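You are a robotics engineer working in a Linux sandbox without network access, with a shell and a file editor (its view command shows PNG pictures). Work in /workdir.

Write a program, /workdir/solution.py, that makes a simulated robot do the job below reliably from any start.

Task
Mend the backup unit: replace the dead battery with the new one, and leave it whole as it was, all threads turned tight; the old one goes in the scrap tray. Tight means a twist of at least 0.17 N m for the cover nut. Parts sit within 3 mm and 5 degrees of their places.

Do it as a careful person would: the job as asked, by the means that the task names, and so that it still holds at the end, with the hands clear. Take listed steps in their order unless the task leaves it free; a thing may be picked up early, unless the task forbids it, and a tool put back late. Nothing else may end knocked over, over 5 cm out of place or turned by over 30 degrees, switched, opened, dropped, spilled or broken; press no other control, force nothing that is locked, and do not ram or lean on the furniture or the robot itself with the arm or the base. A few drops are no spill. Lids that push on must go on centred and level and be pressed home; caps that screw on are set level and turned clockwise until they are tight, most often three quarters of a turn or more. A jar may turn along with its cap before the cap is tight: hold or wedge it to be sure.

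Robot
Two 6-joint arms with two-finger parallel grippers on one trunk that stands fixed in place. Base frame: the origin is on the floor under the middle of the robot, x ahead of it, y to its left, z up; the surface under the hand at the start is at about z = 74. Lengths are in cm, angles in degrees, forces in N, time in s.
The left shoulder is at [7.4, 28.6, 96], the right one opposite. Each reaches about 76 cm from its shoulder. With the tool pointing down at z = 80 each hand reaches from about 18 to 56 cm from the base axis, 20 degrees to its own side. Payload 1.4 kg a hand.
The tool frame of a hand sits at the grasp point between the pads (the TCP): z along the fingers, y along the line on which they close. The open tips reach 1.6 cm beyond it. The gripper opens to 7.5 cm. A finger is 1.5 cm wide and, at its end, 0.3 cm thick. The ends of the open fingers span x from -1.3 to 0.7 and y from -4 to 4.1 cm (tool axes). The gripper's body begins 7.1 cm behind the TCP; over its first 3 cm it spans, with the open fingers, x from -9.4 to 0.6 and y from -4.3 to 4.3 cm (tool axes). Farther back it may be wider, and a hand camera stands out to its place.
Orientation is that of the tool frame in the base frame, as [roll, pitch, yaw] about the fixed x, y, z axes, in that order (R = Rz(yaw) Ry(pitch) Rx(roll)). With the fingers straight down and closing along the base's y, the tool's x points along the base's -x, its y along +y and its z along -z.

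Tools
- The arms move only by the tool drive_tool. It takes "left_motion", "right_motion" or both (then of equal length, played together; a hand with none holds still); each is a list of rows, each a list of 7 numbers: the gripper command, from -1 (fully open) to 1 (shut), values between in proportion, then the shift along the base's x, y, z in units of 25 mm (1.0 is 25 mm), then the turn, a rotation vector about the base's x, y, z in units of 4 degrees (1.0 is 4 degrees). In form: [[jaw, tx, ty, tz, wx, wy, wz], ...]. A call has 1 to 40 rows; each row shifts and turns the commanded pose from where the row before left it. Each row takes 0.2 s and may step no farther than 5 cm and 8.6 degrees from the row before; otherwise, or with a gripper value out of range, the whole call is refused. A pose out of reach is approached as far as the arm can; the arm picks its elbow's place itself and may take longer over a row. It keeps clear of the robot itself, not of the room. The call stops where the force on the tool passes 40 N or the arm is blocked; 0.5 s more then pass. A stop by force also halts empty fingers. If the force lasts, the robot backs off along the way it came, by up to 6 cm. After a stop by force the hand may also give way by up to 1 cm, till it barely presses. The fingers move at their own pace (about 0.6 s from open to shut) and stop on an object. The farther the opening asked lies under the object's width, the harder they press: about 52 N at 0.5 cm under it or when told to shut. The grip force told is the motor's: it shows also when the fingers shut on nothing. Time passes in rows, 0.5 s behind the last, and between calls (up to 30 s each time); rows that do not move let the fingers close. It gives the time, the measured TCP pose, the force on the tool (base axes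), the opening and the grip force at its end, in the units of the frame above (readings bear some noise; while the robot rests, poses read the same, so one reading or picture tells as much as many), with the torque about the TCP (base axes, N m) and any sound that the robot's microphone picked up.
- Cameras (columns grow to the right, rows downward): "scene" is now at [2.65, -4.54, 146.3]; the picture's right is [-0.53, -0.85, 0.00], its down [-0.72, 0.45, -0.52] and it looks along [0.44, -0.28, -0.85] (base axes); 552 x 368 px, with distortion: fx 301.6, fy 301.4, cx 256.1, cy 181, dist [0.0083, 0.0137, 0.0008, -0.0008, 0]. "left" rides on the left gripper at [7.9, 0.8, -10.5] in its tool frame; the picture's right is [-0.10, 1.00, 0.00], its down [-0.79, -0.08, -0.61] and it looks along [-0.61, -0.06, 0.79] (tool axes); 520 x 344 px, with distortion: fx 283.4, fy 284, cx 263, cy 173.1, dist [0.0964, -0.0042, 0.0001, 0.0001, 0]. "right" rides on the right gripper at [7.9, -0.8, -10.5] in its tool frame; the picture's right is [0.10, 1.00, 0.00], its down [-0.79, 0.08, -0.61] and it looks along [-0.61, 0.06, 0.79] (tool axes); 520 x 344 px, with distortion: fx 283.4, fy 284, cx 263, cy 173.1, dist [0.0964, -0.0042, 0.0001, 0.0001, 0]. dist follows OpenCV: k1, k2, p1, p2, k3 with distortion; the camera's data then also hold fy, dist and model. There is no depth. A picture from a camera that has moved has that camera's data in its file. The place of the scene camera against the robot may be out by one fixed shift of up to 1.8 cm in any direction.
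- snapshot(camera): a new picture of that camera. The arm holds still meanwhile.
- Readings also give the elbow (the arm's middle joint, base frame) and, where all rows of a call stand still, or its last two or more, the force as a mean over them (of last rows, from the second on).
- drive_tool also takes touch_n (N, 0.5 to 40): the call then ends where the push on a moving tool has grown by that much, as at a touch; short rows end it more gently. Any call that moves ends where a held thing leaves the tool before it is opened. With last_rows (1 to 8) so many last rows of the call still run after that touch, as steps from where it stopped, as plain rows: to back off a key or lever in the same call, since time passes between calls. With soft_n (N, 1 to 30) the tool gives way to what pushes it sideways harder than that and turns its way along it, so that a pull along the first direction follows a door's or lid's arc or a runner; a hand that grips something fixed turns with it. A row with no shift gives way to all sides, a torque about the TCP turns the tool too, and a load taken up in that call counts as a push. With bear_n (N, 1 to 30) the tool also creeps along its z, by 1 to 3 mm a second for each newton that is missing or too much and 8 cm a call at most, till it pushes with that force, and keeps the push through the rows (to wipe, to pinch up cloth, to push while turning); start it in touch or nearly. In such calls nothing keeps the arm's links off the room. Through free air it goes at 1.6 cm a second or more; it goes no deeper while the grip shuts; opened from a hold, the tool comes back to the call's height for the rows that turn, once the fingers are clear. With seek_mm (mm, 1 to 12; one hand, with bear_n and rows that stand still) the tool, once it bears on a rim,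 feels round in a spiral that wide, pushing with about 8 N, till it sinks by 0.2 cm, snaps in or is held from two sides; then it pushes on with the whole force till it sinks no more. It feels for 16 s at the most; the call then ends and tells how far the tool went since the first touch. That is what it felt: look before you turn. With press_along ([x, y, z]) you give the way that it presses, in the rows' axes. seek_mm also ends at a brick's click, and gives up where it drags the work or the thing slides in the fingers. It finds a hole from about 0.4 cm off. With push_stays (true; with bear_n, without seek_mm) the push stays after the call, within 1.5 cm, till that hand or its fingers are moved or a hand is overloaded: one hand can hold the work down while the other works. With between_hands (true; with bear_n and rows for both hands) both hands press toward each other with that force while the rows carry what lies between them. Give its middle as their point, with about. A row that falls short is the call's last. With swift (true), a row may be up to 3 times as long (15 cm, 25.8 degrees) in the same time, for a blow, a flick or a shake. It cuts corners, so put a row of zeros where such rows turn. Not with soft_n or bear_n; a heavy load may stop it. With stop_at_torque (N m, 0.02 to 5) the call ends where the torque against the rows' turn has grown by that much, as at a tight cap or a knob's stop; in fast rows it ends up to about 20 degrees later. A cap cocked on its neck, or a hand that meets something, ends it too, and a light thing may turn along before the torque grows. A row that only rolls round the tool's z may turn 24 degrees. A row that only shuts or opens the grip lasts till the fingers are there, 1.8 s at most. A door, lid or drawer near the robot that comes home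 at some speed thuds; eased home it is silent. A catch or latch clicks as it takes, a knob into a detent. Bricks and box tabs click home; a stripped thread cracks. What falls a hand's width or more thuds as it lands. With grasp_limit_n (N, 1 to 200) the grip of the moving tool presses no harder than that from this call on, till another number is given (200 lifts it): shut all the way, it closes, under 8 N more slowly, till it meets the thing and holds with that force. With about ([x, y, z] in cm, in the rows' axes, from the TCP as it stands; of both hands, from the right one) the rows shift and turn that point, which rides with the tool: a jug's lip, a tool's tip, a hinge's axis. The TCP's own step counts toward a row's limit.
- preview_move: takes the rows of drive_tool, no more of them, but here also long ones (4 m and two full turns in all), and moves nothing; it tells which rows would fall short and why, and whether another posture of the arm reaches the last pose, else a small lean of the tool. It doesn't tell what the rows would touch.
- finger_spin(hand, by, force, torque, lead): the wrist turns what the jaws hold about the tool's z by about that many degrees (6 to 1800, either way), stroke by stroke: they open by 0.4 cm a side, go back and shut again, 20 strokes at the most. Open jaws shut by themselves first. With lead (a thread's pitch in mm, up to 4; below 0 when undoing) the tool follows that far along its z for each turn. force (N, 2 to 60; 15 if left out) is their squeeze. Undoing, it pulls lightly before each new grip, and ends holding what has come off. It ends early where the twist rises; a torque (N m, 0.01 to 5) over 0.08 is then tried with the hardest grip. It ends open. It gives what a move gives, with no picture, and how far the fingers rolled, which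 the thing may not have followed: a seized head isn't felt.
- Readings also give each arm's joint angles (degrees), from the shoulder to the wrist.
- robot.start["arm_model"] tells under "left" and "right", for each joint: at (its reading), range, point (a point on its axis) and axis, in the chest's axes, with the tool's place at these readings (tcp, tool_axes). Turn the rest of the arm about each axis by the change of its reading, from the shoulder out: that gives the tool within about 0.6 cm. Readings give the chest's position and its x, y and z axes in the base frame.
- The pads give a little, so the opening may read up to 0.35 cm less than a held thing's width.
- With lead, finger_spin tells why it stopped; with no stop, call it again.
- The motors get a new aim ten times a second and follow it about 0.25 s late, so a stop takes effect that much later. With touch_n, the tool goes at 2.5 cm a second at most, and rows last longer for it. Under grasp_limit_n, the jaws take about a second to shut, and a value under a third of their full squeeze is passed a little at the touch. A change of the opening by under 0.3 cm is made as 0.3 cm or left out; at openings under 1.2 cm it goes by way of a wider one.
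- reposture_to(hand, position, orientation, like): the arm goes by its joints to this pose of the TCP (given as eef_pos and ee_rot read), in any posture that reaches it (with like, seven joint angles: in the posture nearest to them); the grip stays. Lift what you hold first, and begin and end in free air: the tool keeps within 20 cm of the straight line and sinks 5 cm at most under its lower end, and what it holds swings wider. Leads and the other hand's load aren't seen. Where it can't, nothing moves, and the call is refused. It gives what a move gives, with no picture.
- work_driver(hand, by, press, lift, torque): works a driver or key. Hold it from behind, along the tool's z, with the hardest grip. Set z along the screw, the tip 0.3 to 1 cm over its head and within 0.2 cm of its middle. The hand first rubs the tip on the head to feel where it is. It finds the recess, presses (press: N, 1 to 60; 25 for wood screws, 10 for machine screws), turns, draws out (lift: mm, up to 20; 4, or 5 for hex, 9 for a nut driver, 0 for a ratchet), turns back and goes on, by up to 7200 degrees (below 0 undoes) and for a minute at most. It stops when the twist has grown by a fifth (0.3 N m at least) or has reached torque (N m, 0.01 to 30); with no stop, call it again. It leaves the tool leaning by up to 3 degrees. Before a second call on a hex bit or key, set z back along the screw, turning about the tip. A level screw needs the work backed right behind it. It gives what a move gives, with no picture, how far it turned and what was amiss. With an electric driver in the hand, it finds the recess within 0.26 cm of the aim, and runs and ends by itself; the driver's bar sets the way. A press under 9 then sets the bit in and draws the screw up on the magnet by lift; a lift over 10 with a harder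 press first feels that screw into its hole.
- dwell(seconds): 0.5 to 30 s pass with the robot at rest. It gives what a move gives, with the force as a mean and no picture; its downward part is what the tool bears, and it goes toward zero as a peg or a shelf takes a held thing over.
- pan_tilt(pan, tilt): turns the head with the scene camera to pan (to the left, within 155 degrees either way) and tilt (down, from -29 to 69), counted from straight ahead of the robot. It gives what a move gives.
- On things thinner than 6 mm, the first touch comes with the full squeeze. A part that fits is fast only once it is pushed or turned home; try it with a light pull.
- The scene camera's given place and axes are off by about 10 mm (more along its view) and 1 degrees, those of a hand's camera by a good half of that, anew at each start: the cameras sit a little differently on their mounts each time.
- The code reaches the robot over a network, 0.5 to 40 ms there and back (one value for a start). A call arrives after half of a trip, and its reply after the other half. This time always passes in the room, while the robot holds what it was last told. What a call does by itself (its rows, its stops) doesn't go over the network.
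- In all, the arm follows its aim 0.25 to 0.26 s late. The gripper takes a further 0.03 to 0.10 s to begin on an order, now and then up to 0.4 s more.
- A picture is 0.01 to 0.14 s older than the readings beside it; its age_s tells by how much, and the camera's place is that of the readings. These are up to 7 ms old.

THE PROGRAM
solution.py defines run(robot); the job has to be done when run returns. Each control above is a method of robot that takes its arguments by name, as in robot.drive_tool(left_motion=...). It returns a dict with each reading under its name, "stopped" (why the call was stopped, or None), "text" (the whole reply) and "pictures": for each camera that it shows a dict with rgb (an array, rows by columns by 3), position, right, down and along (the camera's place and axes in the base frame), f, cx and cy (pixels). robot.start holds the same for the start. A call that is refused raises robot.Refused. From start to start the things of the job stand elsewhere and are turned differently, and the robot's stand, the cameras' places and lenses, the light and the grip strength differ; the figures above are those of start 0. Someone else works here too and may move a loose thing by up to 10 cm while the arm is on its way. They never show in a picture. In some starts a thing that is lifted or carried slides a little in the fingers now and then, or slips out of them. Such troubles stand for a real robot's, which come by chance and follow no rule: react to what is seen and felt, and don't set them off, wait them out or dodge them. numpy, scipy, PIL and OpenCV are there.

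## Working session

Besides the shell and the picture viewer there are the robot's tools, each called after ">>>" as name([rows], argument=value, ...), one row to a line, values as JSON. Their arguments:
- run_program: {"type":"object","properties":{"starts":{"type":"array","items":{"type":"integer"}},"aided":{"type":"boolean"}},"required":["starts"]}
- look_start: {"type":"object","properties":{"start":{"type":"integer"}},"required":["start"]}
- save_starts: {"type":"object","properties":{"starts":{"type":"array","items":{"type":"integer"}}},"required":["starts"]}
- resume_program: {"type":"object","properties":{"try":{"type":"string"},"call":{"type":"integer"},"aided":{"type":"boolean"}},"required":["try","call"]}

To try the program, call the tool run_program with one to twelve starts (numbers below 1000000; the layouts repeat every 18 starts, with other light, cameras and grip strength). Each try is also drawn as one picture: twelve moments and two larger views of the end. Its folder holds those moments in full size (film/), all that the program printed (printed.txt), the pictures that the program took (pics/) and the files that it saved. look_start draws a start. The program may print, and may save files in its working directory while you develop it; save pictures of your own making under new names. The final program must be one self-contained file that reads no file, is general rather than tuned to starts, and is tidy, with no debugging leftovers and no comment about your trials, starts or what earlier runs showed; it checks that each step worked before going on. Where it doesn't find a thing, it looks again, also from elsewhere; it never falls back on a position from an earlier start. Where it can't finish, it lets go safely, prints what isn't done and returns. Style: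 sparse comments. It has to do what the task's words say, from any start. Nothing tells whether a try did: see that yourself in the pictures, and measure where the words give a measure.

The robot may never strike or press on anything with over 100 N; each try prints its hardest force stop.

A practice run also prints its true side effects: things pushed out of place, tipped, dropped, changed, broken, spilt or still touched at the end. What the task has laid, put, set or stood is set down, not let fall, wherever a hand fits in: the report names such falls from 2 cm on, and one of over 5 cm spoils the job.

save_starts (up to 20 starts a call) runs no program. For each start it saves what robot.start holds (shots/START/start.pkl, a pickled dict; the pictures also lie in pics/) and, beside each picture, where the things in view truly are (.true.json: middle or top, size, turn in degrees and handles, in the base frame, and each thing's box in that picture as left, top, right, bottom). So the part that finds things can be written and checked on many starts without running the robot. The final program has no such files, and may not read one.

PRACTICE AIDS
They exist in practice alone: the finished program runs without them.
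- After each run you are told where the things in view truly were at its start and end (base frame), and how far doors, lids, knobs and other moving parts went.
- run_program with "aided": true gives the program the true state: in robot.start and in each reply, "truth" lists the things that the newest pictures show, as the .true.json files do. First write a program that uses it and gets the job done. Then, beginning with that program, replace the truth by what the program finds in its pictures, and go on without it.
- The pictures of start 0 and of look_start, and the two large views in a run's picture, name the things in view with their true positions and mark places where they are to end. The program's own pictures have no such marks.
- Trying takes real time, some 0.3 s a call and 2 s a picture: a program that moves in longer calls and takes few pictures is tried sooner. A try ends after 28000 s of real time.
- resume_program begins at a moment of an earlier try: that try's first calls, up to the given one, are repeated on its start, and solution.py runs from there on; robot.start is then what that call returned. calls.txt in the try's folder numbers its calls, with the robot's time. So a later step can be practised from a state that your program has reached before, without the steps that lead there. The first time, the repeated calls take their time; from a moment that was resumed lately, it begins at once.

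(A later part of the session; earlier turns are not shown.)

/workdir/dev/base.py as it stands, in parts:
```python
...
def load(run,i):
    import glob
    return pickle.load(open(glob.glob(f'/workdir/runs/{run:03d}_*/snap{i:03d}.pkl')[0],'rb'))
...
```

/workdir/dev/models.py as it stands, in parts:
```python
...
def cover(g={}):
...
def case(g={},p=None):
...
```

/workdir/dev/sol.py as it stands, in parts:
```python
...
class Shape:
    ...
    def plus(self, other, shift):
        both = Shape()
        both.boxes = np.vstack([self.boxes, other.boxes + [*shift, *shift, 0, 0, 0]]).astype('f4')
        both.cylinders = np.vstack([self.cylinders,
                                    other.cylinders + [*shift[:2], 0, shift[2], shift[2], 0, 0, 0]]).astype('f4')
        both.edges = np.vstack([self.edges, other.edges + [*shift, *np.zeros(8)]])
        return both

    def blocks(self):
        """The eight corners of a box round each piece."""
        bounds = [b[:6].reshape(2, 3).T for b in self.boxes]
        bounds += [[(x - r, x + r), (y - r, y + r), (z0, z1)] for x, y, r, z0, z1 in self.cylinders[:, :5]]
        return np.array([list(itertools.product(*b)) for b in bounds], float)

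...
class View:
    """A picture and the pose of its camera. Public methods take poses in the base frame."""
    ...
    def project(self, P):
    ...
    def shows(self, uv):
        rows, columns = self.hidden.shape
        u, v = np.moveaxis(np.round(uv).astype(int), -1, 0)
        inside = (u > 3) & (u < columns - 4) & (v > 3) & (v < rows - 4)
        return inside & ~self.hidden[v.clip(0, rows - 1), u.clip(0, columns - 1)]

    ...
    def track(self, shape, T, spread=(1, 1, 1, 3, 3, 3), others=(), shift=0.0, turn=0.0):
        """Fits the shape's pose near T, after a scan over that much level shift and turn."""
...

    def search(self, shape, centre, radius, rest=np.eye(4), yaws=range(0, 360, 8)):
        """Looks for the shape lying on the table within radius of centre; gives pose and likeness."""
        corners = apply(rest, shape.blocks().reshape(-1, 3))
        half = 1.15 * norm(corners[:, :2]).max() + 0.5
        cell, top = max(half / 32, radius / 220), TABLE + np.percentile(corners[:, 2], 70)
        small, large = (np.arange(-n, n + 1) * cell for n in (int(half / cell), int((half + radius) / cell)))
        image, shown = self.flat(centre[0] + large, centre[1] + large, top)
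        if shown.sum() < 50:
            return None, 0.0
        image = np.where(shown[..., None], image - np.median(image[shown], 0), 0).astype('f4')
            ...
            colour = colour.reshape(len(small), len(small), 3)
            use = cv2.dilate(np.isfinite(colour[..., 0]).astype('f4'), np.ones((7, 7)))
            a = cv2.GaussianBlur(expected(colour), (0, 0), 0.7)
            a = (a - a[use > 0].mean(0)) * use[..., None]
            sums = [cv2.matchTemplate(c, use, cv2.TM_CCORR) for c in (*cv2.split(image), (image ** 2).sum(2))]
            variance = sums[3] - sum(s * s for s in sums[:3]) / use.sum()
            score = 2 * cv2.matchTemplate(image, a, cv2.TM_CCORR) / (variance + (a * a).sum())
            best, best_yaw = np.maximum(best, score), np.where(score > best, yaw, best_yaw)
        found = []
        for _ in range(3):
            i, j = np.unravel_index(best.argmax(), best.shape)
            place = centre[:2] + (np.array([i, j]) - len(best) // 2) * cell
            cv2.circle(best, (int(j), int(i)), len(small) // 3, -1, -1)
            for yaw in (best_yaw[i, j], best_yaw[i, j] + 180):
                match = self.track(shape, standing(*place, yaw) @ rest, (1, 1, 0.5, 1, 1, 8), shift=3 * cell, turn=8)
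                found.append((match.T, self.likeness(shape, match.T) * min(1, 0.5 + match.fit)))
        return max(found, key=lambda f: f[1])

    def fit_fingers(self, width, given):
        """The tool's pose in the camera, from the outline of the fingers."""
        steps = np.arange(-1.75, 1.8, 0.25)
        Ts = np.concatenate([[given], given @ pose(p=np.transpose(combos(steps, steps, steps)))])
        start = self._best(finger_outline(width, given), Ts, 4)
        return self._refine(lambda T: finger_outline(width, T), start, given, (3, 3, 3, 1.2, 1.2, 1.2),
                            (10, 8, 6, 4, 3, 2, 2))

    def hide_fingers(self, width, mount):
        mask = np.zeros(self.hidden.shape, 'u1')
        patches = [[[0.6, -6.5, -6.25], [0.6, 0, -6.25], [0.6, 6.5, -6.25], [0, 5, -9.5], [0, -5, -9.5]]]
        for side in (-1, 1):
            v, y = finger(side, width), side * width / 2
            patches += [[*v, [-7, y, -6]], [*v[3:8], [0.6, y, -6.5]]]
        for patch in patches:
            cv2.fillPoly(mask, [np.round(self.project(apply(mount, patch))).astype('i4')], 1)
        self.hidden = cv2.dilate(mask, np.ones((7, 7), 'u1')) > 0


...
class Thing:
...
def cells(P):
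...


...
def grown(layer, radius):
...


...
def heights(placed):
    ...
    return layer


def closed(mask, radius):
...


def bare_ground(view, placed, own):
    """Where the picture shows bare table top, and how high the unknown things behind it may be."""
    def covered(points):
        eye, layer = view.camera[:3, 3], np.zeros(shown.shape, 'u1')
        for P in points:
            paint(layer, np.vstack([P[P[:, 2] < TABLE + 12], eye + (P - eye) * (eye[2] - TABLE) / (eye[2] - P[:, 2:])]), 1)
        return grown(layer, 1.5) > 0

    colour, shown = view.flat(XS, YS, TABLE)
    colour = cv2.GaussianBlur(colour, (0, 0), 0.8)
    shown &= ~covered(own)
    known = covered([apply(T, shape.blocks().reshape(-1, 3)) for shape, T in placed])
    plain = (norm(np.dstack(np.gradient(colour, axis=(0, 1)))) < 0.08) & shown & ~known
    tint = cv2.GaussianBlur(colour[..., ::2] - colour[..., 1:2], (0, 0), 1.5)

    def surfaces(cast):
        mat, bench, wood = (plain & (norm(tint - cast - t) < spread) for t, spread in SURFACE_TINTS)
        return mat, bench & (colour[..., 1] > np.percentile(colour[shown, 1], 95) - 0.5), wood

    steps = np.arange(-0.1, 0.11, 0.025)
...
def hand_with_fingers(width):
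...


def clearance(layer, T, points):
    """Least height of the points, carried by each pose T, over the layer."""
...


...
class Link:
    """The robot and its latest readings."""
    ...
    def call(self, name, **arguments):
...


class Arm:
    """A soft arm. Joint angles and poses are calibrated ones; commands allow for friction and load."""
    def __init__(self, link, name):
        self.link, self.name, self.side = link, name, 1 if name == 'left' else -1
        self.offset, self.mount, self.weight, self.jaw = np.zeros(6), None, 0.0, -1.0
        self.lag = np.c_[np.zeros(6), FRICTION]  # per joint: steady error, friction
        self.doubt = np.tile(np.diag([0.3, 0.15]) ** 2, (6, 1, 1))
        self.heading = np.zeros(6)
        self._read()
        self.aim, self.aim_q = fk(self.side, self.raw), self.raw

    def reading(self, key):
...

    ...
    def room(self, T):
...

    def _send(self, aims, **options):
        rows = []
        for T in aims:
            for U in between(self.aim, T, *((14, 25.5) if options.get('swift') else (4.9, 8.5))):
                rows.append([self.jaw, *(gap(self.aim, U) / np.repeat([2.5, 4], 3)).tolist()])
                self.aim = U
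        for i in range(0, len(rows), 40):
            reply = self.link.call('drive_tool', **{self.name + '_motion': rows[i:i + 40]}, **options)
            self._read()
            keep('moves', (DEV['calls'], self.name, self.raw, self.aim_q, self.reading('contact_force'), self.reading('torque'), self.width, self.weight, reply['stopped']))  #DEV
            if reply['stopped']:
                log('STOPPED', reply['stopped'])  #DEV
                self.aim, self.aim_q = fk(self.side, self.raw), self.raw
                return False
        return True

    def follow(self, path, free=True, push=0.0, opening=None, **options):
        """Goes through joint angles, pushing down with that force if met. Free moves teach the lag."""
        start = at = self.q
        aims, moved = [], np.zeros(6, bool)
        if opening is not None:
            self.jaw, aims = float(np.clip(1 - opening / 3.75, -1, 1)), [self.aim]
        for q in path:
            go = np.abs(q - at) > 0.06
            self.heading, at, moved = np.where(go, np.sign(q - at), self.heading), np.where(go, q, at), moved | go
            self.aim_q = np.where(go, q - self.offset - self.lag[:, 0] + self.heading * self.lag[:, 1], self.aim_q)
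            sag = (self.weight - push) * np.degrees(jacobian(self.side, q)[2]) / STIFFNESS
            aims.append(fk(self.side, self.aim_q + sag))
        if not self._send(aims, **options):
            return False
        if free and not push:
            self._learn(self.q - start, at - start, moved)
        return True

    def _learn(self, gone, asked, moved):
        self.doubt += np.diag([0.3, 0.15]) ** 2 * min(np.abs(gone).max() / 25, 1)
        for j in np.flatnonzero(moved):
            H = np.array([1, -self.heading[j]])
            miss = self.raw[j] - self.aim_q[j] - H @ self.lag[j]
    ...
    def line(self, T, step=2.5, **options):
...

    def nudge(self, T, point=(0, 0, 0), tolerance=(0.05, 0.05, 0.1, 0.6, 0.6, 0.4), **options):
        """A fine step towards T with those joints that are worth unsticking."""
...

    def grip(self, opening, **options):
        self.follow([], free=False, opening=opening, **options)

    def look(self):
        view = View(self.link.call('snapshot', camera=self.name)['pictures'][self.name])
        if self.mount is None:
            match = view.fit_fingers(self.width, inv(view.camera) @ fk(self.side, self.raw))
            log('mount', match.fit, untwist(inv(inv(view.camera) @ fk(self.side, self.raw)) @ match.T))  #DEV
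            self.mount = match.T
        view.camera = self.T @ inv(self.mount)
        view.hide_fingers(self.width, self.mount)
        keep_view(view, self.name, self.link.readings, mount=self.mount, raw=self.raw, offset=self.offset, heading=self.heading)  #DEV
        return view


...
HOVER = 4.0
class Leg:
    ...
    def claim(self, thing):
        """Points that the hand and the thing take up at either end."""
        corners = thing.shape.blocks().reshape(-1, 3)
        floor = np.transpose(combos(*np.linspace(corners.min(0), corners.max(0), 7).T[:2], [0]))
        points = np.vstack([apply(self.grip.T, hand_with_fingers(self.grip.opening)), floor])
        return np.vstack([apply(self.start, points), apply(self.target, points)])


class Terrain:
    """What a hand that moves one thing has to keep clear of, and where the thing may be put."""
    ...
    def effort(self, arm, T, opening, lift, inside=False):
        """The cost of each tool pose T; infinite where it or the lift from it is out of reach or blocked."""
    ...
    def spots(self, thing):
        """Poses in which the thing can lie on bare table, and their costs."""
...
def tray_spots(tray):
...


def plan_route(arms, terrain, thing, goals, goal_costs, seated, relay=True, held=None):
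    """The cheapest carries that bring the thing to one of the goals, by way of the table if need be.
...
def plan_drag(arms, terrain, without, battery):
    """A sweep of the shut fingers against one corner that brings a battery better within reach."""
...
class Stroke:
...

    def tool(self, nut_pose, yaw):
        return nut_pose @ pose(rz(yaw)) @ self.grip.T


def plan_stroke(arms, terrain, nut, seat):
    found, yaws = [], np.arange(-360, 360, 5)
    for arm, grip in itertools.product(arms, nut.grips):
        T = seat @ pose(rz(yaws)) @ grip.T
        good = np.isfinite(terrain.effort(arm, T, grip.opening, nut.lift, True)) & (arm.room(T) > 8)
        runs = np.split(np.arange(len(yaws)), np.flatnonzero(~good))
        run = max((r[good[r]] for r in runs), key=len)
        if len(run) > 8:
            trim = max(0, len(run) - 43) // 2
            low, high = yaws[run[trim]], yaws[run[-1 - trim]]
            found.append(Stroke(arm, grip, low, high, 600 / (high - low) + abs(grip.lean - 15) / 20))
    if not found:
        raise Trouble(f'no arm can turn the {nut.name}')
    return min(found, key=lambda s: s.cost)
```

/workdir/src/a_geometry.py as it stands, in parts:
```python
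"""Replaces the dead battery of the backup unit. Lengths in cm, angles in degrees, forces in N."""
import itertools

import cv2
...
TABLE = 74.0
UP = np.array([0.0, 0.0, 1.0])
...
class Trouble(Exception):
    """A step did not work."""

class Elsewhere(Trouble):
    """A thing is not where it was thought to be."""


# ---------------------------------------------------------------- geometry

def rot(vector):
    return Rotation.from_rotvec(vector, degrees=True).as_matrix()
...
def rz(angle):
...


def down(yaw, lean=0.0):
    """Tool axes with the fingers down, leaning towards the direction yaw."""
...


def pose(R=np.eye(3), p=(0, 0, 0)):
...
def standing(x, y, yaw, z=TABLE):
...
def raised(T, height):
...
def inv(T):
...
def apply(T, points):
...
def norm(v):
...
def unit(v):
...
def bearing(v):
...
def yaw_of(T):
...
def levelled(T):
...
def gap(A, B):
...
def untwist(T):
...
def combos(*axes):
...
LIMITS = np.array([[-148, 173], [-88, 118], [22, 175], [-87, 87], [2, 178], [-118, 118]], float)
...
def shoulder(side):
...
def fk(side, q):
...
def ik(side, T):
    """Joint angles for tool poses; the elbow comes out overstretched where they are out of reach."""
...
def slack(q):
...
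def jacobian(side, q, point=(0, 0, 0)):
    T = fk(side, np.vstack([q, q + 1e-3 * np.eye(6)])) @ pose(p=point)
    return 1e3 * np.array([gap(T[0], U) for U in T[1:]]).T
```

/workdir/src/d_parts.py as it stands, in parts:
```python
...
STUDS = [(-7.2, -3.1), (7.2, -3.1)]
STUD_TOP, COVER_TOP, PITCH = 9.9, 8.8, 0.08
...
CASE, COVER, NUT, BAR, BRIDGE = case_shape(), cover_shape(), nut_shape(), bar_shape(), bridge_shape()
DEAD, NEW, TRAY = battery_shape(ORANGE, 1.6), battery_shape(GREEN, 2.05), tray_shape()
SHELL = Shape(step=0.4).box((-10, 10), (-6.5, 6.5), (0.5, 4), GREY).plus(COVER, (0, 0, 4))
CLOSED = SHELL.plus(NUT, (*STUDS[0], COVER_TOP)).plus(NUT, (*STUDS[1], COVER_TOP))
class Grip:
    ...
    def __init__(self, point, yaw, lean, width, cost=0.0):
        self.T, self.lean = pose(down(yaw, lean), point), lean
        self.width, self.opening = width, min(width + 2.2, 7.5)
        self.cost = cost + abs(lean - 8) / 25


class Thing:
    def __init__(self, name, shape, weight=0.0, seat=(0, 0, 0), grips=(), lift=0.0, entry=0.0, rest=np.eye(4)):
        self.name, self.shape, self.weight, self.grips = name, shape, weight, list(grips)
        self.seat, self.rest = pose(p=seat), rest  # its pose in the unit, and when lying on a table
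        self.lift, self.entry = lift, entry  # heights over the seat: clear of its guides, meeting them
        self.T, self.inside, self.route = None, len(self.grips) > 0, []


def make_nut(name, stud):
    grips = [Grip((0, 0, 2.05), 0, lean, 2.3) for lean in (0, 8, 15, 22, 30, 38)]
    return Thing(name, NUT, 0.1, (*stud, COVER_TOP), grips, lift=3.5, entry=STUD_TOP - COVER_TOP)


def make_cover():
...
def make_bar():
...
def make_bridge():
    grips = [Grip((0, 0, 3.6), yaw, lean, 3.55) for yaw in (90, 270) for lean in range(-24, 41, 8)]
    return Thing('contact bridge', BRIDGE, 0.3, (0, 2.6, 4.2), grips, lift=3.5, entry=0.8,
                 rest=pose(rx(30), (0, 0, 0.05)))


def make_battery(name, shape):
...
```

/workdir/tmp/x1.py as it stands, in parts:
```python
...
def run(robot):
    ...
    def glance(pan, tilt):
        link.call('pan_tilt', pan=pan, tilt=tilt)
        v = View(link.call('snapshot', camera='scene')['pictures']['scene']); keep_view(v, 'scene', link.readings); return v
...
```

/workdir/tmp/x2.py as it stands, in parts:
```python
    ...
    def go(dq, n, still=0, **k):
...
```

```bash
cd /workdir && python - <<'E'
import json,pickle
for s in (14,32,50):
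    t=json.load(open(f'shots/{s}/pics/000_scene.true.json')); r=pickle.load(open(f'shots/{s}/start.pkl','rb'))
    print(s, r['head pan, tilt'], r['left_eef_pos'], r['right_eef_pos'])
    for x in (t if isinstance(t,list) else t.get('things',t)): print('   ',str(x)[:200])
E
tail -20 runs/021_start3/printed.txt | cut -c1-400
```

```text
14 [8.9, 54.7] [32.49, 22.51, 99.44] [27.12, -2.92, 99.59]
    {'name': 'backup unit case', 'centre': [55.3, 17.8, 78.9], 'size': [20.0, 13.0, 9.9], 'yaw': -112.0, 'tilt': 0, 'foot_top_z': [74.0, 83.9], 'box': [213, 172, 266, 200]}
    {'name': 'new battery', 'centre': [73.0, -1.5, 76.8], 'size': [9.7, 4.3, 5.6], 'yaw': -92.0, 'tilt': 0, 'foot_top_z': [74.0, 79.6]}
    {'name': 'backup unit cover', 'centre': [55.3, 17.8, 81.5], 'size': [20.0, 13.0, 7.0], 'yaw': -112.0, 'tilt': 0, 'foot_top_z': [78.0, 85.0], 'box': [205, 146, 266, 195]}
    {'name': 'cover nut', 'centre': [55.1, 25.6, 83.6], 'size': [2.4, 2.4, 1.6], 'yaw': -112.0, 'tilt': 0, 'foot_top_z': [82.8, 84.4]}
    {'name': 'cover nut', 'centre': [49.7, 12.3, 83.6], 'size': [2.4, 2.4, 1.6], 'yaw': -112.0, 'tilt': 0, 'foot_top_z': [82.8, 84.4], 'box': [244, 174, 250, 180]}
    {'name': 'scrap tray', 'top': [63.1, -17.1, 74.4], 'size': [14.4, 18.4], 'yaw': -88.0}
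32 [4.6, 53.6] [31.02, 24.68, 102.97] [26.89, -6.07, 99.5]
    {'name': 'backup unit case', 'centre': [55.3, 17.8, 78.9], 'size': [20.0, 13.0, 9.9], 'yaw': -112.0, 'tilt': 0, 'foot_top_z': [74.0, 83.9], 'box': [191, 179, 251, 207]}
    {'name': 'new battery', 'centre': [73.0, -1.5, 76.8], 'size': [9.7, 4.3, 5.6], 'yaw': -92.0, 'tilt': 0, 'foot_top_z': [74.0, 79.6], 'box': [259, 153, 267, 159]}
    {'name': 'backup unit cover', 'centre': [55.3, 17.8, 81.5], 'size': [20.0, 13.0, 7.0], 'yaw': -112.0, 'tilt': 0, 'foot_top_z': [78.0, 85.0], 'box': [188, 153, 251, 202]}
    {'name': 'cover nut', 'centre': [55.1, 25.6, 83.6], 'size': [2.4, 2.4, 1.6], 'yaw': -112.0, 'tilt': 0, 'foot_top_z': [82.8, 84.4], 'box': [196, 166, 202, 174]}
    {'name': 'cover nut', 'centre': [49.7, 12.3, 83.6], 'size': [2.4, 2.4, 1.6], 'yaw': -112.0, 'tilt': 0, 'foot_top_z': [82.8, 84.4], 'box': [229, 180, 235, 188]}
    {'name': 'scrap tray', 'top': [63.1, -17.1, 74.4], 'size': [14.4, 18.4], 'yaw': -88.0}
50 [15.8, 51.0] [29.95, 25.56, 99.45] [27.24, -3.71, 99.54]
    {'name': 'backup unit case', 'centre': [55.3, 17.8, 78.9], 'size': [20.0, 13.0, 9.9], 'yaw': -112.0, 'tilt': 0, 'foot_top_z': [74.0, 83.9], 'box': [219, 186, 284, 219]}
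    {'name': 'new battery', 'centre': [73.0, -1.5, 76.8], 'size': [9.7, 4.3, 5.6], 'yaw': -92.0, 'tilt': 0, 'foot_top_z': [74.0, 79.6]}
    {'name': 'backup unit cover', 'centre': [55.3, 17.8, 81.5], 'size': [20.0, 13.0, 7.0], 'yaw': -112.0, 'tilt': 0, 'foot_top_z': [78.0, 85.0], 'box': [219, 157, 285, 214]}
    {'name': 'cover nut', 'centre': [55.1, 25.6, 83.6], 'size': [2.4, 2.4, 1.6], 'yaw': -112.0, 'tilt': 0, 'foot_top_z': [82.8, 84.4], 'box': [226, 169, 234, 177]}
    {'name': 'cover nut', 'centre': [49.7, 12.3, 83.6], 'size': [2.4, 2.4, 1.6], 'yaw': -112.0, 'tilt': 0, 'foot_top_z': [82.8, 84.4], 'box': [259, 189, 266, 197]}
    {'name': 'scrap tray', 'top': [63.1, -17.1, 74.4], 'size': [14.4, 18.4], 'yaw': -88.0}
left 55 22 104 every row is in reach
left 70 30 104 every row is in reach
left 90 30 104 every row is in reach
left 55 40 90 every row is in reach
left 0 18 104 every row is in reach
left -60 30 104 left hand would fall short: row 1 (row 1: the arm would meet the other arm; short by 7.2 cm and 18.0 degrees; no clear posture reaches the last pose from here; it does with the tool turned by [7.0, -1
left -75 45 95 left hand would fall short: row 1 (row 1: the arm would meet the other arm; short by 28.7 cm and 53.0 degrees; no clear posture reaches the last pose from here; it does with the tool turned by [-14.0,
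left 45 50 85 every row is in reach
right 55 22 104 every row is in reach
right 70 30 104 every row is in reach
right 90 30 104 right hand would fall short: row 1 (row 1: joint 4 at its end (1 is at the shoulder); short by 33.7 cm and 51.0 degrees; another posture of the arm reaches the last pose)
right 55 40 90 every row is in reach
right 0 18 104 every row is in reach
right -60 30 104 every row is in reach
right -75 45 95 every row is in reach
right 45 50 85 every row is in reach
[-37.61   2.73  89.65  87.22  90.03   8.09] []
```

```bash
cd /workdir && python - <<'E'
import re
def sub(f,a,b,n=1):
    s=open(f).read(); assert s.count(a)>=1,(f,a); open(f,'w').write(s.replace(a,b,n))
f='src/a_geometry.py'
sub(f,'''class Elsewhere(Trouble):
    """A thing is not where it was thought to be."""
''','''class Elsewhere(Trouble):
    """A thing is not where it was thought to be."""

    def __init__(self, thing):
        super().__init__(f'the {thing.name} is not where it was')
        self.thing = thing
''')
sub(f,'''    return 1e3 * np.array([gap(T[0], U) for U in T[1:]]).T
''','''    return 1e3 * np.array([gap(T[0], U) for U in T[1:]]).T


def rising(side, q):
    """Joint angles that take the tool straight up from q, 2 cm at a time, with the wrist kept still."""
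    path = [q]
    for _ in range(13):
        J = jacobian(side, path[-1])[:3, :3]
        step = np.linalg.solve(J.T @ J + 0.002 * np.eye(3), 2 * J[2])
        path.append(np.clip(path[-1] + [*step, 0, 0, 0], LIMITS[:, 0] + 2, LIMITS[:, 1] - 2))
    return np.array(path)


def paced(side, corners):
    """Rows along a chain of joint angles, starting and ending gently."""
    corners = np.array(corners)
    rows = np.maximum(np.abs(np.diff(corners, axis=0)).max(1) / 7, norm(np.diff(fk(side, corners)[:, :3, 3], axis=0)) / 3.5)
    at = np.r_[0, np.cumsum(rows)]
    speed = np.minimum(np.arange(1, int(at[-1]) + 4), np.arange(int(at[-1]) + 3, 0, -1)).clip(0, 3)
    return np.transpose([np.interp(at[-1] * np.cumsum(speed) / speed.sum(), at, q) for q in corners.T])
''')
f='src/f_arm.py'
sub(f,'''        self.offset, self.mount, self.weight, self.jaw = np.zeros(6), None, 0.0, -1.0
''','''        self.offset, self.mount, self.mount_fit, self.jaw = np.zeros(6), None, -1.0, -1.0
        self.load, self.hold, self.weight = None, None, 0.0
''')
sub(f,'''        if free and not push:
            self._learn(self.q - start, at - start, moved)
        return True
''','''        if free and not push:
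            if np.abs(self.q - at).max() > 3.5:  # after falling short the robot starts from where it is
                log('SHORT', self.q - at)  #DEV
                self.aim, self.aim_q = fk(self.side, self.raw), self.raw
                return False
            self._learn(self.q - start, at - start, moved)
        return True
''')
s=open(f).read()
i=s.index('    def grip(self, opening')
s=s[:i]+'''    def relax(self):
        """Brings the command to where the arm is, so that it stays there when it lets go."""
        self.heading, self.aim_q = np.zeros(6), self.raw - self.lag[:, 0]
        self.follow([self.q], free=False)

    def grip(self, opening, **options):
        self.follow([], free=False, opening=opening, **options)

    def points(self):
        """Points on the hand and on what it holds, in tool axes."""
        points = hand_with_fingers(self.width)
        return np.vstack([points, apply(inv(self.hold.T), self.load.points)]) if self.load else points

    def links(self):
        """Convex sets of points round the upper arm, the forearm and the hand."""
        cube = np.transpose(combos(*[(-5.5, 5.5)] * 3))
        joints = shoulder(self.side), self.reading('elbow'), apply(self.T, [-4.4, 0, -24])
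        return [np.vstack([a + cube, b + cube]) for a, b in zip(joints, joints[1:])] + [apply(self.T, self.points())]

    def _snapshot(self):
        return View(self.link.call('snapshot', camera=self.name)['pictures'][self.name])

    def find_mount(self):
        """Measures how the camera sits on the hand."""
        self.grip(5.5)
        view = self._snapshot()
        match = view.fit_fingers(self.width, inv(view.camera) @ fk(self.side, self.raw))
        log('mount', match.fit, untwist(inv(inv(view.camera) @ fk(self.side, self.raw)) @ match.T))  #DEV
        if match.fit > self.mount_fit:
            self.mount, self.mount_fit = match.T, match.fit

    def look(self):
        view = self._snapshot()
        view.camera = self.T @ inv(self.mount)
        view.hide_fingers(self.width, self.mount)
        keep_view(view, self.name, self.link.readings, mount=self.mount, raw=self.raw, offset=self.offset, heading=self.heading)  #DEV
        return view


'''
open(f,'w').write(s)

f='src/d_parts.py'
sub(f,'''        self.T, self.inside, self.route = None, len(self.grips) > 0, []
''','''        self.T, self.inside, self.claims = None, False, []
        corners = shape.blocks().reshape(-1, 3)
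        low, high = corners.min(0), corners.max(0)
        self.points = np.transpose(combos(*np.linspace(low, high, 7).T[:2], [low[2]]))
''')
sub(f,'lift=3.5, entry=STUD_TOP','lift=4, entry=STUD_TOP')
sub(f,'lift=3.5, entry=0.8','lift=4, entry=0.8')
f='src/g_plan.py'
sub(f,'''        corners = thing.shape.blocks().reshape(-1, 3)
        floor = np.transpose(combos(*np.linspace(corners.min(0), corners.max(0), 7).T[:2], [0]))
        points = np.vstack([apply(self.grip.T, hand_with_fingers(self.grip.opening)), floor])
''','''        points = np.vstack([apply(self.grip.T, hand_with_fingers(self.grip.opening)), thing.points])
''')
sub(f,'''def plan_stroke(arms, terrain, nut, seat):
    found, yaws = [], np.arange(-360, 360, 5)
    for arm, grip in itertools.product(arms, nut.grips):
''','''def plan_stroke(ways, terrain, nut, seat):
    found, yaws = [], np.arange(-360, 360, 5)
    for arm, grip in ways:
''')
sub(f,'''    def tool(self, nut_pose, yaw):
        return nut_pose @ pose(rz(yaw)) @ self.grip.T
''','''    def path(self, axis, start, end, step):
        yaws = np.linspace(start, end, int(abs(end - start) / step) + 2)[1:]
        return ik(self.arm.side, axis @ pose(rz(yaws)) @ self.grip.T)
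''')
f='src/c_vision.py'
sub(f,'''    def hide_fingers(self, width, mount):
''','''    def hide(self, solids):
        """Marks what lies behind these convex sets of points as not shown."""
        mask = np.zeros(self.hidden.shape, 'u1')
        for points in solids:
            uv = self.project(apply(inv(self.camera), points))
            cv2.fillConvexPoly(mask, cv2.convexHull(np.round(uv).astype('i4')), 1)
        self.hidden |= mask > 0

    def filled(self, other):
        """This view with its hidden parts taken from another picture of the same camera."""
        view = View({**self.picture, 'rgb': np.where(self.hidden[..., None], other.picture['rgb'], self.picture['rgb'])})
        view.camera, view.hidden = self.camera, self.hidden & other.hidden
        return view

    def hide_fingers(self, width, mount):
''')
sub(f,'''    def search(self, shape, centre, radius, rest=np.eye(4), yaws=range(0, 360, 8)):
''','''    def search(self, shape, centre, radius, rest=np.eye(4), yaws=range(0, 360, 8), avoid=()):
''')
sub(f,'''        found = []
        for _ in range(3):
''','''        found, offsets = [], (np.indices(best.shape).transpose(1, 2, 0) - len(best) // 2) * cell
        for place in avoid:
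            best[norm(centre[:2] + offsets - place[:2]) < 2.5] = -1
        best[norm(offsets) > radius] = -1
        for _ in range(3):
''')
sub(f,"place = centre[:2] + (np.array([i, j]) - len(best) // 2) * cell","place = centre[:2] + offsets[i, j]")
f='src/e_ground.py'
sub(f,"def bare_ground(view, placed, own):","def bare_ground(view, placed):")
sub(f,"    shown &= ~covered(own)\n","")
E
cat > src/h_bench.py <<'E'
# ---------------------------------------------------------------- moving about the bench and looking

HOME = np.array([-55.0, -5, 92, 75, 90, 0])
FIRM, LOOSE = (0.7, 0.7, 0.4, 0.8, 0.8, 3), (2, 2, 2, 5, 5, 6)  # how far a thing may lie from its expected pose


class Bench:
    """What is known of the things, and how the arms move among them and look at them."""

    def __init__(self, robot):
        self.link = Link(robot)
        self.arms = [Arm(self.link, name) for name in ('left', 'right')]
        self.case, self.tray = Thing('backup unit', CASE), Thing('scrap tray', TRAY)
        self.nuts = [make_nut(f'{side} nut', stud) for side, stud in zip(('left', 'right'), STUDS)]
        self.cover, self.bar, self.bridge = make_cover(), make_bar(), make_bridge()
        self.dead, self.new = make_battery('dead battery', DEAD), make_battery('new battery', NEW)
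        for part in (*self.nuts, self.cover, self.bar, self.bridge, self.dead):
            part.inside = True
        self.things = [self.case, self.tray, *self.nuts, self.cover, self.bar, self.bridge, self.dead, self.new]
        self.bare, self.clutter = heights([]) > 0, heights([])
        self.head_error = np.zeros(3)

    def lying(self, *without):
        without += tuple(arm.load for arm in self.arms)
        return [thing for thing in self.things if thing.T is not None and thing not in without]

    def placed(self, *without):
        return [(thing.shape, thing.T) for thing in self.lying(*without)]

    def terrain(self, *without, claims=()):
        return Terrain(self.bare, self.clutter, self.placed(*without), claims)

    def obstacles(self):
        return grown(np.maximum(heights(self.placed()), self.clutter), 2)

    def note(self, thing, T):
        """Takes a measured pose as the thing's, set level on what carries it."""
        if thing is self.case or thing.inside:
            U = T @ inv(thing.seat)
            self.case.T = standing(*apply(U, [0, 0, 6])[:2], yaw_of(U))
            for part in self.things:
                if part.inside:
                    part.T = self.case.T @ part.seat
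        else:
            thing.T = raised(levelled(T @ inv(thing.rest)), 0.4 * (thing is self.dead)) @ thing.rest

    def shape_of(self, thing):
        """The thing's shape; for the unit, with what can be seen of the parts in it."""
        if thing is not self.case:
            return thing.shape
        shape = SHELL if self.cover.inside else CASE
        for part in self.nuts if self.cover.inside else self.things:
            if part.inside:
                shape = shape.plus(part.shape, part.seat[:3, 3])
        return shape

    def travel(self, arm, q):
        """Goes up as far as needed, across and down to the joint angles q."""
        layer, points, u = self.obstacles(), arm.points(), np.linspace(0, 1, 30)[:, None]
        for _ in range(3):
            out, back = rising(arm.side, arm.q), rising(arm.side, q)
            for i, j in sorted(itertools.product(range(len(out)), repeat=2), key=lambda k: k[0] + k[1] + 0.1 * max(k)):
                if clearance(layer, fk(arm.side, out[i] + u * (back[j] - out[i])), points).min() > 2.5:
                    break
            else:
                raise Trouble(f'the {arm.name} arm has no free way')
            arrived = arm.follow(paced(arm.side, [*out[:i + 1], *back[j::-1]]))
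            log('travel', arm.name, i, j, q.round(), 'miss', arm.q - q)  #DEV
            self.check_load(arm)
            if arrived:
                return
        raise Trouble(f'the {arm.name} arm is held up')

    def check_load(self, arm):
        thing = arm.load
        if thing and arm.width < 0.5:
            thing.T = levelled(arm.T @ inv(arm.hold.T)) @ thing.rest
            arm.load, arm.weight = None, 0.0
            raise Elsewhere(thing)

    def withdraw(self, *arms):
        for arm in arms:
            if np.abs(arm.q - HOME).max() > 8:
                self.travel(arm, HOME)

    def swing(self, arm, T):
        if arm.room(T) < 1:
            raise Trouble(f'the {arm.name} arm does not reach')
        self.withdraw(*(other for other in self.arms if other is not arm))
        self.travel(arm, ik(arm.side, T))

    def viewpoints(self, arm, point, distance, count):
        """Tool poses, as unlike as may be, from which the hand's camera shows the point."""
        yaw, lean, d = combos(np.arange(-180, 180, 15), np.arange(-20, 51, 10), distance + np.arange(0, 30, 3))
        R = down(yaw, lean)
        T = pose(R, point - d[:, None] * (R @ [-0.25, 0, 0.97]))
        q = ik(arm.side, T)
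        good = (slack(q) > 10) & (q[:, 0] < 50) & (q[:, 0] > -110) & (norm(T[:, :2, 3] - shoulder(arm.side)[:2]) > 18)
        good[good] = clearance(self.obstacles(), T[good], arm.points()) > 4
        if not good.any():
            return []
        good &= d <= d[good].min() + 7
        T, q = T[good], q[good] * [1, 1, 1, 1, 1, 0.6]
        chosen = [np.argmin(d[good] + np.abs(lean[good] - 10) / 5 + np.abs(q[:, 4:] - [90, 0]).sum(1) / 8)]
        while len(chosen) < min(count, len(q)):
            chosen.append(norm(q[:, None] - q[chosen]).min(1).argmax())
        return list(T[chosen])

    def nearest(self, point):
        return sorted(self.arms, key=lambda arm: norm(point[:2] - shoulder(arm.side)[:2]))

    def glance(self, pan=None):
        """A picture of the scene camera, with the arms in it marked."""
        if pan is not None:
            self.link.call('pan_tilt', pan=float(pan), tilt=55.0)
        view = View(self.link.call('snapshot', camera='scene')['pictures']['scene'])
        view.camera[:3, 3] -= self.head_error
        view.hide(solid for arm in self.arms for solid in arm.links())
        keep_view(view, 'scene', self.link.readings)  #DEV
        return view

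    def loads(self):
        return [(arm.load.shape, arm.T @ inv(arm.hold.T)) for arm in self.arms if arm.load]

    def see(self, thing, view, spread=FIRM):
        """Measures a thing near its known pose. Gives the pose as the arm that looks must take it."""
        if thing.inside:
            return self.see(self.case, view, spread) @ thing.seat
        shape, others = self.shape_of(thing), self.loads()
        others += [(t.shape, t.T) for t in self.lying(thing) if not (t.inside and thing is self.case)]
        for shift in (1.2, 3):
            match = view.track(shape, thing.T, spread, others, shift=shift, turn=4 * shift)
            match = view.track(shape, match.T, spread, others) if shift > 2 else match
            likeness = view.likeness(shape, match.T, others)
            log('see', thing.name, shift, 'fit', match.fit, match.count, 'like', likeness, gap(thing.T, match.T), 'err', error(thing.name, match.T, thing.shape))  #DEV
            keep_marks(view)  #DEV
            if match.fit > 0.5 and match.count > 25 and likeness > 0.35:
                self.note(thing, match.T)
                return match.T
        raise Elsewhere(thing)

    def spot(self, thing, view, centre, radius):
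        """Searches a picture for a thing that lies on the table."""
        avoid = [t.T[:3, 3] for t in self.lying(thing) if not t.inside and t is not self.tray]
        yaws = [0] if thing.shape is NUT else range(0, 360, 8)
        T, score = view.search(self.shape_of(thing), centre, radius, thing.rest, yaws, avoid)
        log('spot', thing.name, score, T is not None and (T[:3, 3], yaw_of(T).round()), 'err', T is not None and error(thing.name, T, thing.shape))  #DEV
        if score > 0.5:
            self.note(thing, T)
        return score > 0.5

    def inspect(self, thing, arms=None):
        """Goes to measure a thing from near by."""
        for arm in arms or self.nearest(thing.T[:3, 3]):
            for T in self.viewpoints(arm, thing.T[:3, 3] + 3 * UP, 12, 1):
                self.swing(arm, T)
                return self.see(thing, arm.look())
        raise Trouble(f'no hand can look at the {thing.name}')

    def find(self, thing, centres, radius):
        """Searches round the centres, from the head and then from the hands."""
        if thing.shape is not NUT:
            self.withdraw(*self.arms)
            if self.spot(thing, self.glance(bearing(centres[0])), centres[0], radius):
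                return
        for k, centre in itertools.product(range(3), centres):
            for arm in sorted(self.nearest(centre), key=lambda arm: arm.load is not None)[:1 + k]:
                for T in self.viewpoints(arm, np.r_[centre[:2], TABLE], 22, 3)[k:k + 1]:
                    self.swing(arm, T)
                    if self.spot(thing, arm.look(), centre, radius):
                        return
        raise Trouble(f'the {thing.name} is not found')

    def persist(self, action, *arguments):
        """Does something, trying again after a setback and looking for what has been moved."""
        for tries_left in range(5, -1, -1):
            try:
                return action(*arguments)
            except Trouble as trouble:
                log('TROUBLE', trouble)  #DEV
                if not tries_left:
                    raise
                if isinstance(trouble, Elsewhere):
                    self.find(trouble.thing, [trouble.thing.T[:3, 3]], 15)

    def calibrate(self, arm, first):
        """Finds the errors of the arm's joint readings from pictures of the closed unit."""
        middle, seen = pose(p=COVER_TOP * UP), []
        known = np.r_[self.case.T[:2, 3], yaw_of(self.case.T)]

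        def misfit(x):
            misses = [untwist(inv(standing(*x[6:]) @ middle) @ fk(arm.side, raw + x[:6]) @ T @ middle) for raw, T in seen]
            return np.r_[(misses / np.repeat([0.15, 0.4], 3)).ravel(), x[:6] / [1, 1, 1, 2, 2, 3],
                         (x[6:] - known) / (10 if first else 0.1)]

        for T in self.viewpoints(arm, apply(self.case.T, COVER_TOP * UP), 7, 9):
            self.swing(arm, T)
            view = arm.look()
            start = view.search(CLOSED, self.case.T[:2, 3], 6, yaws=yaw_of(self.case.T) + np.arange(-12, 13, 4))[0]
            match = view.track(CLOSED, view.track(CLOSED, self.case.T if start is None else start, LOOSE).T, LOOSE)
            log('calibration view', match.fit, gap(self.case.T, match.T))  #DEV
            if match.fit > 0.7:
                seen.append((arm.raw, inv(arm.T) @ match.T))
                x = least_squares(misfit, np.r_[arm.offset, known], loss='soft_l1').x
                arm.offset = x[:6]
                self.note(self.case, standing(*x[6:]))
                log('offset', x, 'rms', np.sqrt((misfit(x)[:-9].reshape(-1, 6) ** 2).mean(0)), 'err', error('backup unit', self.case.T, CASE))  #DEV
            if len(seen) == (6 if first else 3):
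                break
        if first and len(seen) < 3:
            raise Elsewhere(self.case)

    def survey(self):
        pan = self.link.readings['head pan, tilt'][0]
        before = self.glance(pan)
        for arm in self.arms:
            arm.find_mount()
            self.travel(arm, HOME)
            arm.find_mount()
            arm.grip(7.5)
        view = self.glance().filled(before)
        ahead = rz(pan) @ [55, 0, 0]
        if not self.spot(self.case, view, ahead, 40):
            self.find(self.case, [rz(pan + turn) @ [50, 0, 0] for turn in (25, 0, -25, 50, -50)], 25)
        seen_from_head = self.case.T
        missing = [t for t in (self.new, self.tray) if not self.spot(t, view, (ahead + self.case.T[:3, 3]) / 2, 55)]
        self.bare, self.clutter = bare_ground(view, self.placed())
        for thing in missing:
            self.find(thing, self.hiding_places(view), 20)
        for arm in self.nearest(self.case.T[:3, 3]):
            self.persist(self.calibrate, arm, not any(a.offset.any() for a in self.arms))
        self.head_error = seen_from_head[:3, 3] - self.case.T[:3, 3]
        log('head error', self.head_error)  #DEV
        view.camera[:3, 3] -= self.head_error
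        for thing in (self.tray, self.new):
            if thing not in missing:
                thing.T = pose(p=-self.head_error) @ thing.T
            self.persist(self.inspect, thing)
        self.bare, self.clutter = bare_ground(view, self.placed())

    def hiding_places(self, view):
        """Points near the known things round which the head has seen no bare table, nearest first."""
        points = np.transpose(combos(np.arange(0, 76, 15.0), np.arange(-75, 76, 15.0), [TABLE]))
        known = np.array([thing.T[:3, 3] for thing in self.lying()])
        far = norm(points[:, None] - known).min(1) + 30 * view.shows(view.project(apply(inv(view.camera), points)))
        return points[np.argsort(far + 30 * self.bare[cells(points)])[:8]]


E
cat > src/i_job.py <<'E'
# ---------------------------------------------------------------- handling the parts

SEARCH = [(0, 0)] * 3 + [r * rz(137.5 * k)[:2, 0] for k, r in enumerate(0.07 * np.sqrt(np.arange(2, 18)))]


class Job(Bench):
    def holder(self, thing):
        return next((arm for arm in self.arms if arm.load is thing), None)

    def gauge(self, arm, view):
        """Measures how the load lies in the hand."""
        self.check_load(arm)
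        thing, expected_pose = arm.load, arm.T @ inv(arm.hold.T)
        match = view.track(thing.shape, expected_pose, (0.3, 0.3, 0.3, 3, 3, 0.01 if thing.shape is NUT else 3))
        log('gauge', thing.name, 'fit', match.fit, match.count, 'in tool', untwist(inv(arm.T) @ match.T @ arm.hold.T), 'width', arm.width)  #DEV
        keep_marks(view)  #DEV
        if match.fit > 0.4:
            arm.hold.T = inv(match.T) @ arm.T

    def reach(self, thing, arm, grip):
        """Brings the open fingers round the thing; gives its measured pose."""
        arm.grip(grip.opening)
        self.swing(arm, raised(thing.T @ grip.T, HOVER))
        seen = self.see(thing, arm.look())
        if thing.shape is NUT and not thing.inside:
            seen = pose(arm.T[:3, :3] @ grip.T[:3, :3].T, seen[:3, 3])
        T = seen @ grip.T
        if min(arm.room(T), arm.room(raised(T, HOVER))) < 1:
            raise Trouble(f'the {thing.name} is out of reach')
        if norm(gap(arm.T, T)[:2]) > 0.3:
            arm.line(raised(T, HOVER - 0.5))
        arm.line(T, step=1)
        for _ in range(2):
            if 0.15 < norm(gap(arm.T, T)[:3]) < 0.6:
                arm.nudge(T)
        log('reach', thing.name, gap(arm.T, T))  #DEV
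        if norm(gap(arm.T, T)[:3]) > 0.6:
            arm.line(raised(T, HOVER))
            raise Trouble(f'the fingers are held off the {thing.name}')
        return seen

    def close(self, thing, arm, grip, force=200):
        arm.grip(0, grasp_limit_n=force)
        if abs(arm.width - grip.width) > 0.4:
            log('bad width', arm.width)  #DEV
            arm.grip(grip.opening)
            arm.line(raised(arm.T, HOVER))
            raise Trouble(f'the {thing.name} was missed')

    def take(self, thing, arm, grip):
        seen = self.reach(thing, arm, grip)
        self.close(thing, arm, grip)
        self.lift(thing, arm, grip, seen)

    def lift(self, thing, arm, grip, seen):
        height = thing.lift if thing.inside else HOVER
        arm.load, arm.hold, arm.weight, thing.inside = thing, copy.copy(grip), thing.weight, False
        above = raised(seen @ grip.T, height)
        arm.line(above, step=0.8, free=False)
        log('lift', thing.name, gap(arm.T, above), arm.reading('contact_force'))  #DEV
        self.gauge(arm, arm.look())

    def let_go(self, arm, height):
        thing, grip = arm.load, arm.hold
        thing.T, thing.claims = arm.T @ inv(grip.T), []
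        arm.load, arm.weight = None, 0.0
        arm.relax()
        arm.grip(grip.opening)
        arm.line(raised(arm.T, height), step=1)

    def put(self, arm, target, on=None):
        """Sets the load down at the target, which rides on the thing `on` if there is one."""
        thing = arm.load
        self.swing(arm, raised(target @ arm.hold.T, HOVER))
        view = arm.look()
        self.gauge(arm, view)
        if on:
            place = inv(on.T) @ target
            self.see(on, view)
            target = on.T @ place
        T = target @ arm.hold.T
        if min(arm.room(T), arm.room(raised(T, HOVER))) < 0.5:
            raise Trouble(f'the place for the {thing.name} is out of reach')
        arm.line(raised(T, 0.7), step=1)
        for depth in np.arange(0.2, 3, 0.6):
            arm.line(raised(T, -depth), step=0.3, push=2 + thing.weight / 2)
            log('put', thing.name, depth, gap(T, arm.T), arm.reading('contact_force'))  #DEV
            if arm.T[2, 3] > T[2, 3] - depth:
                break
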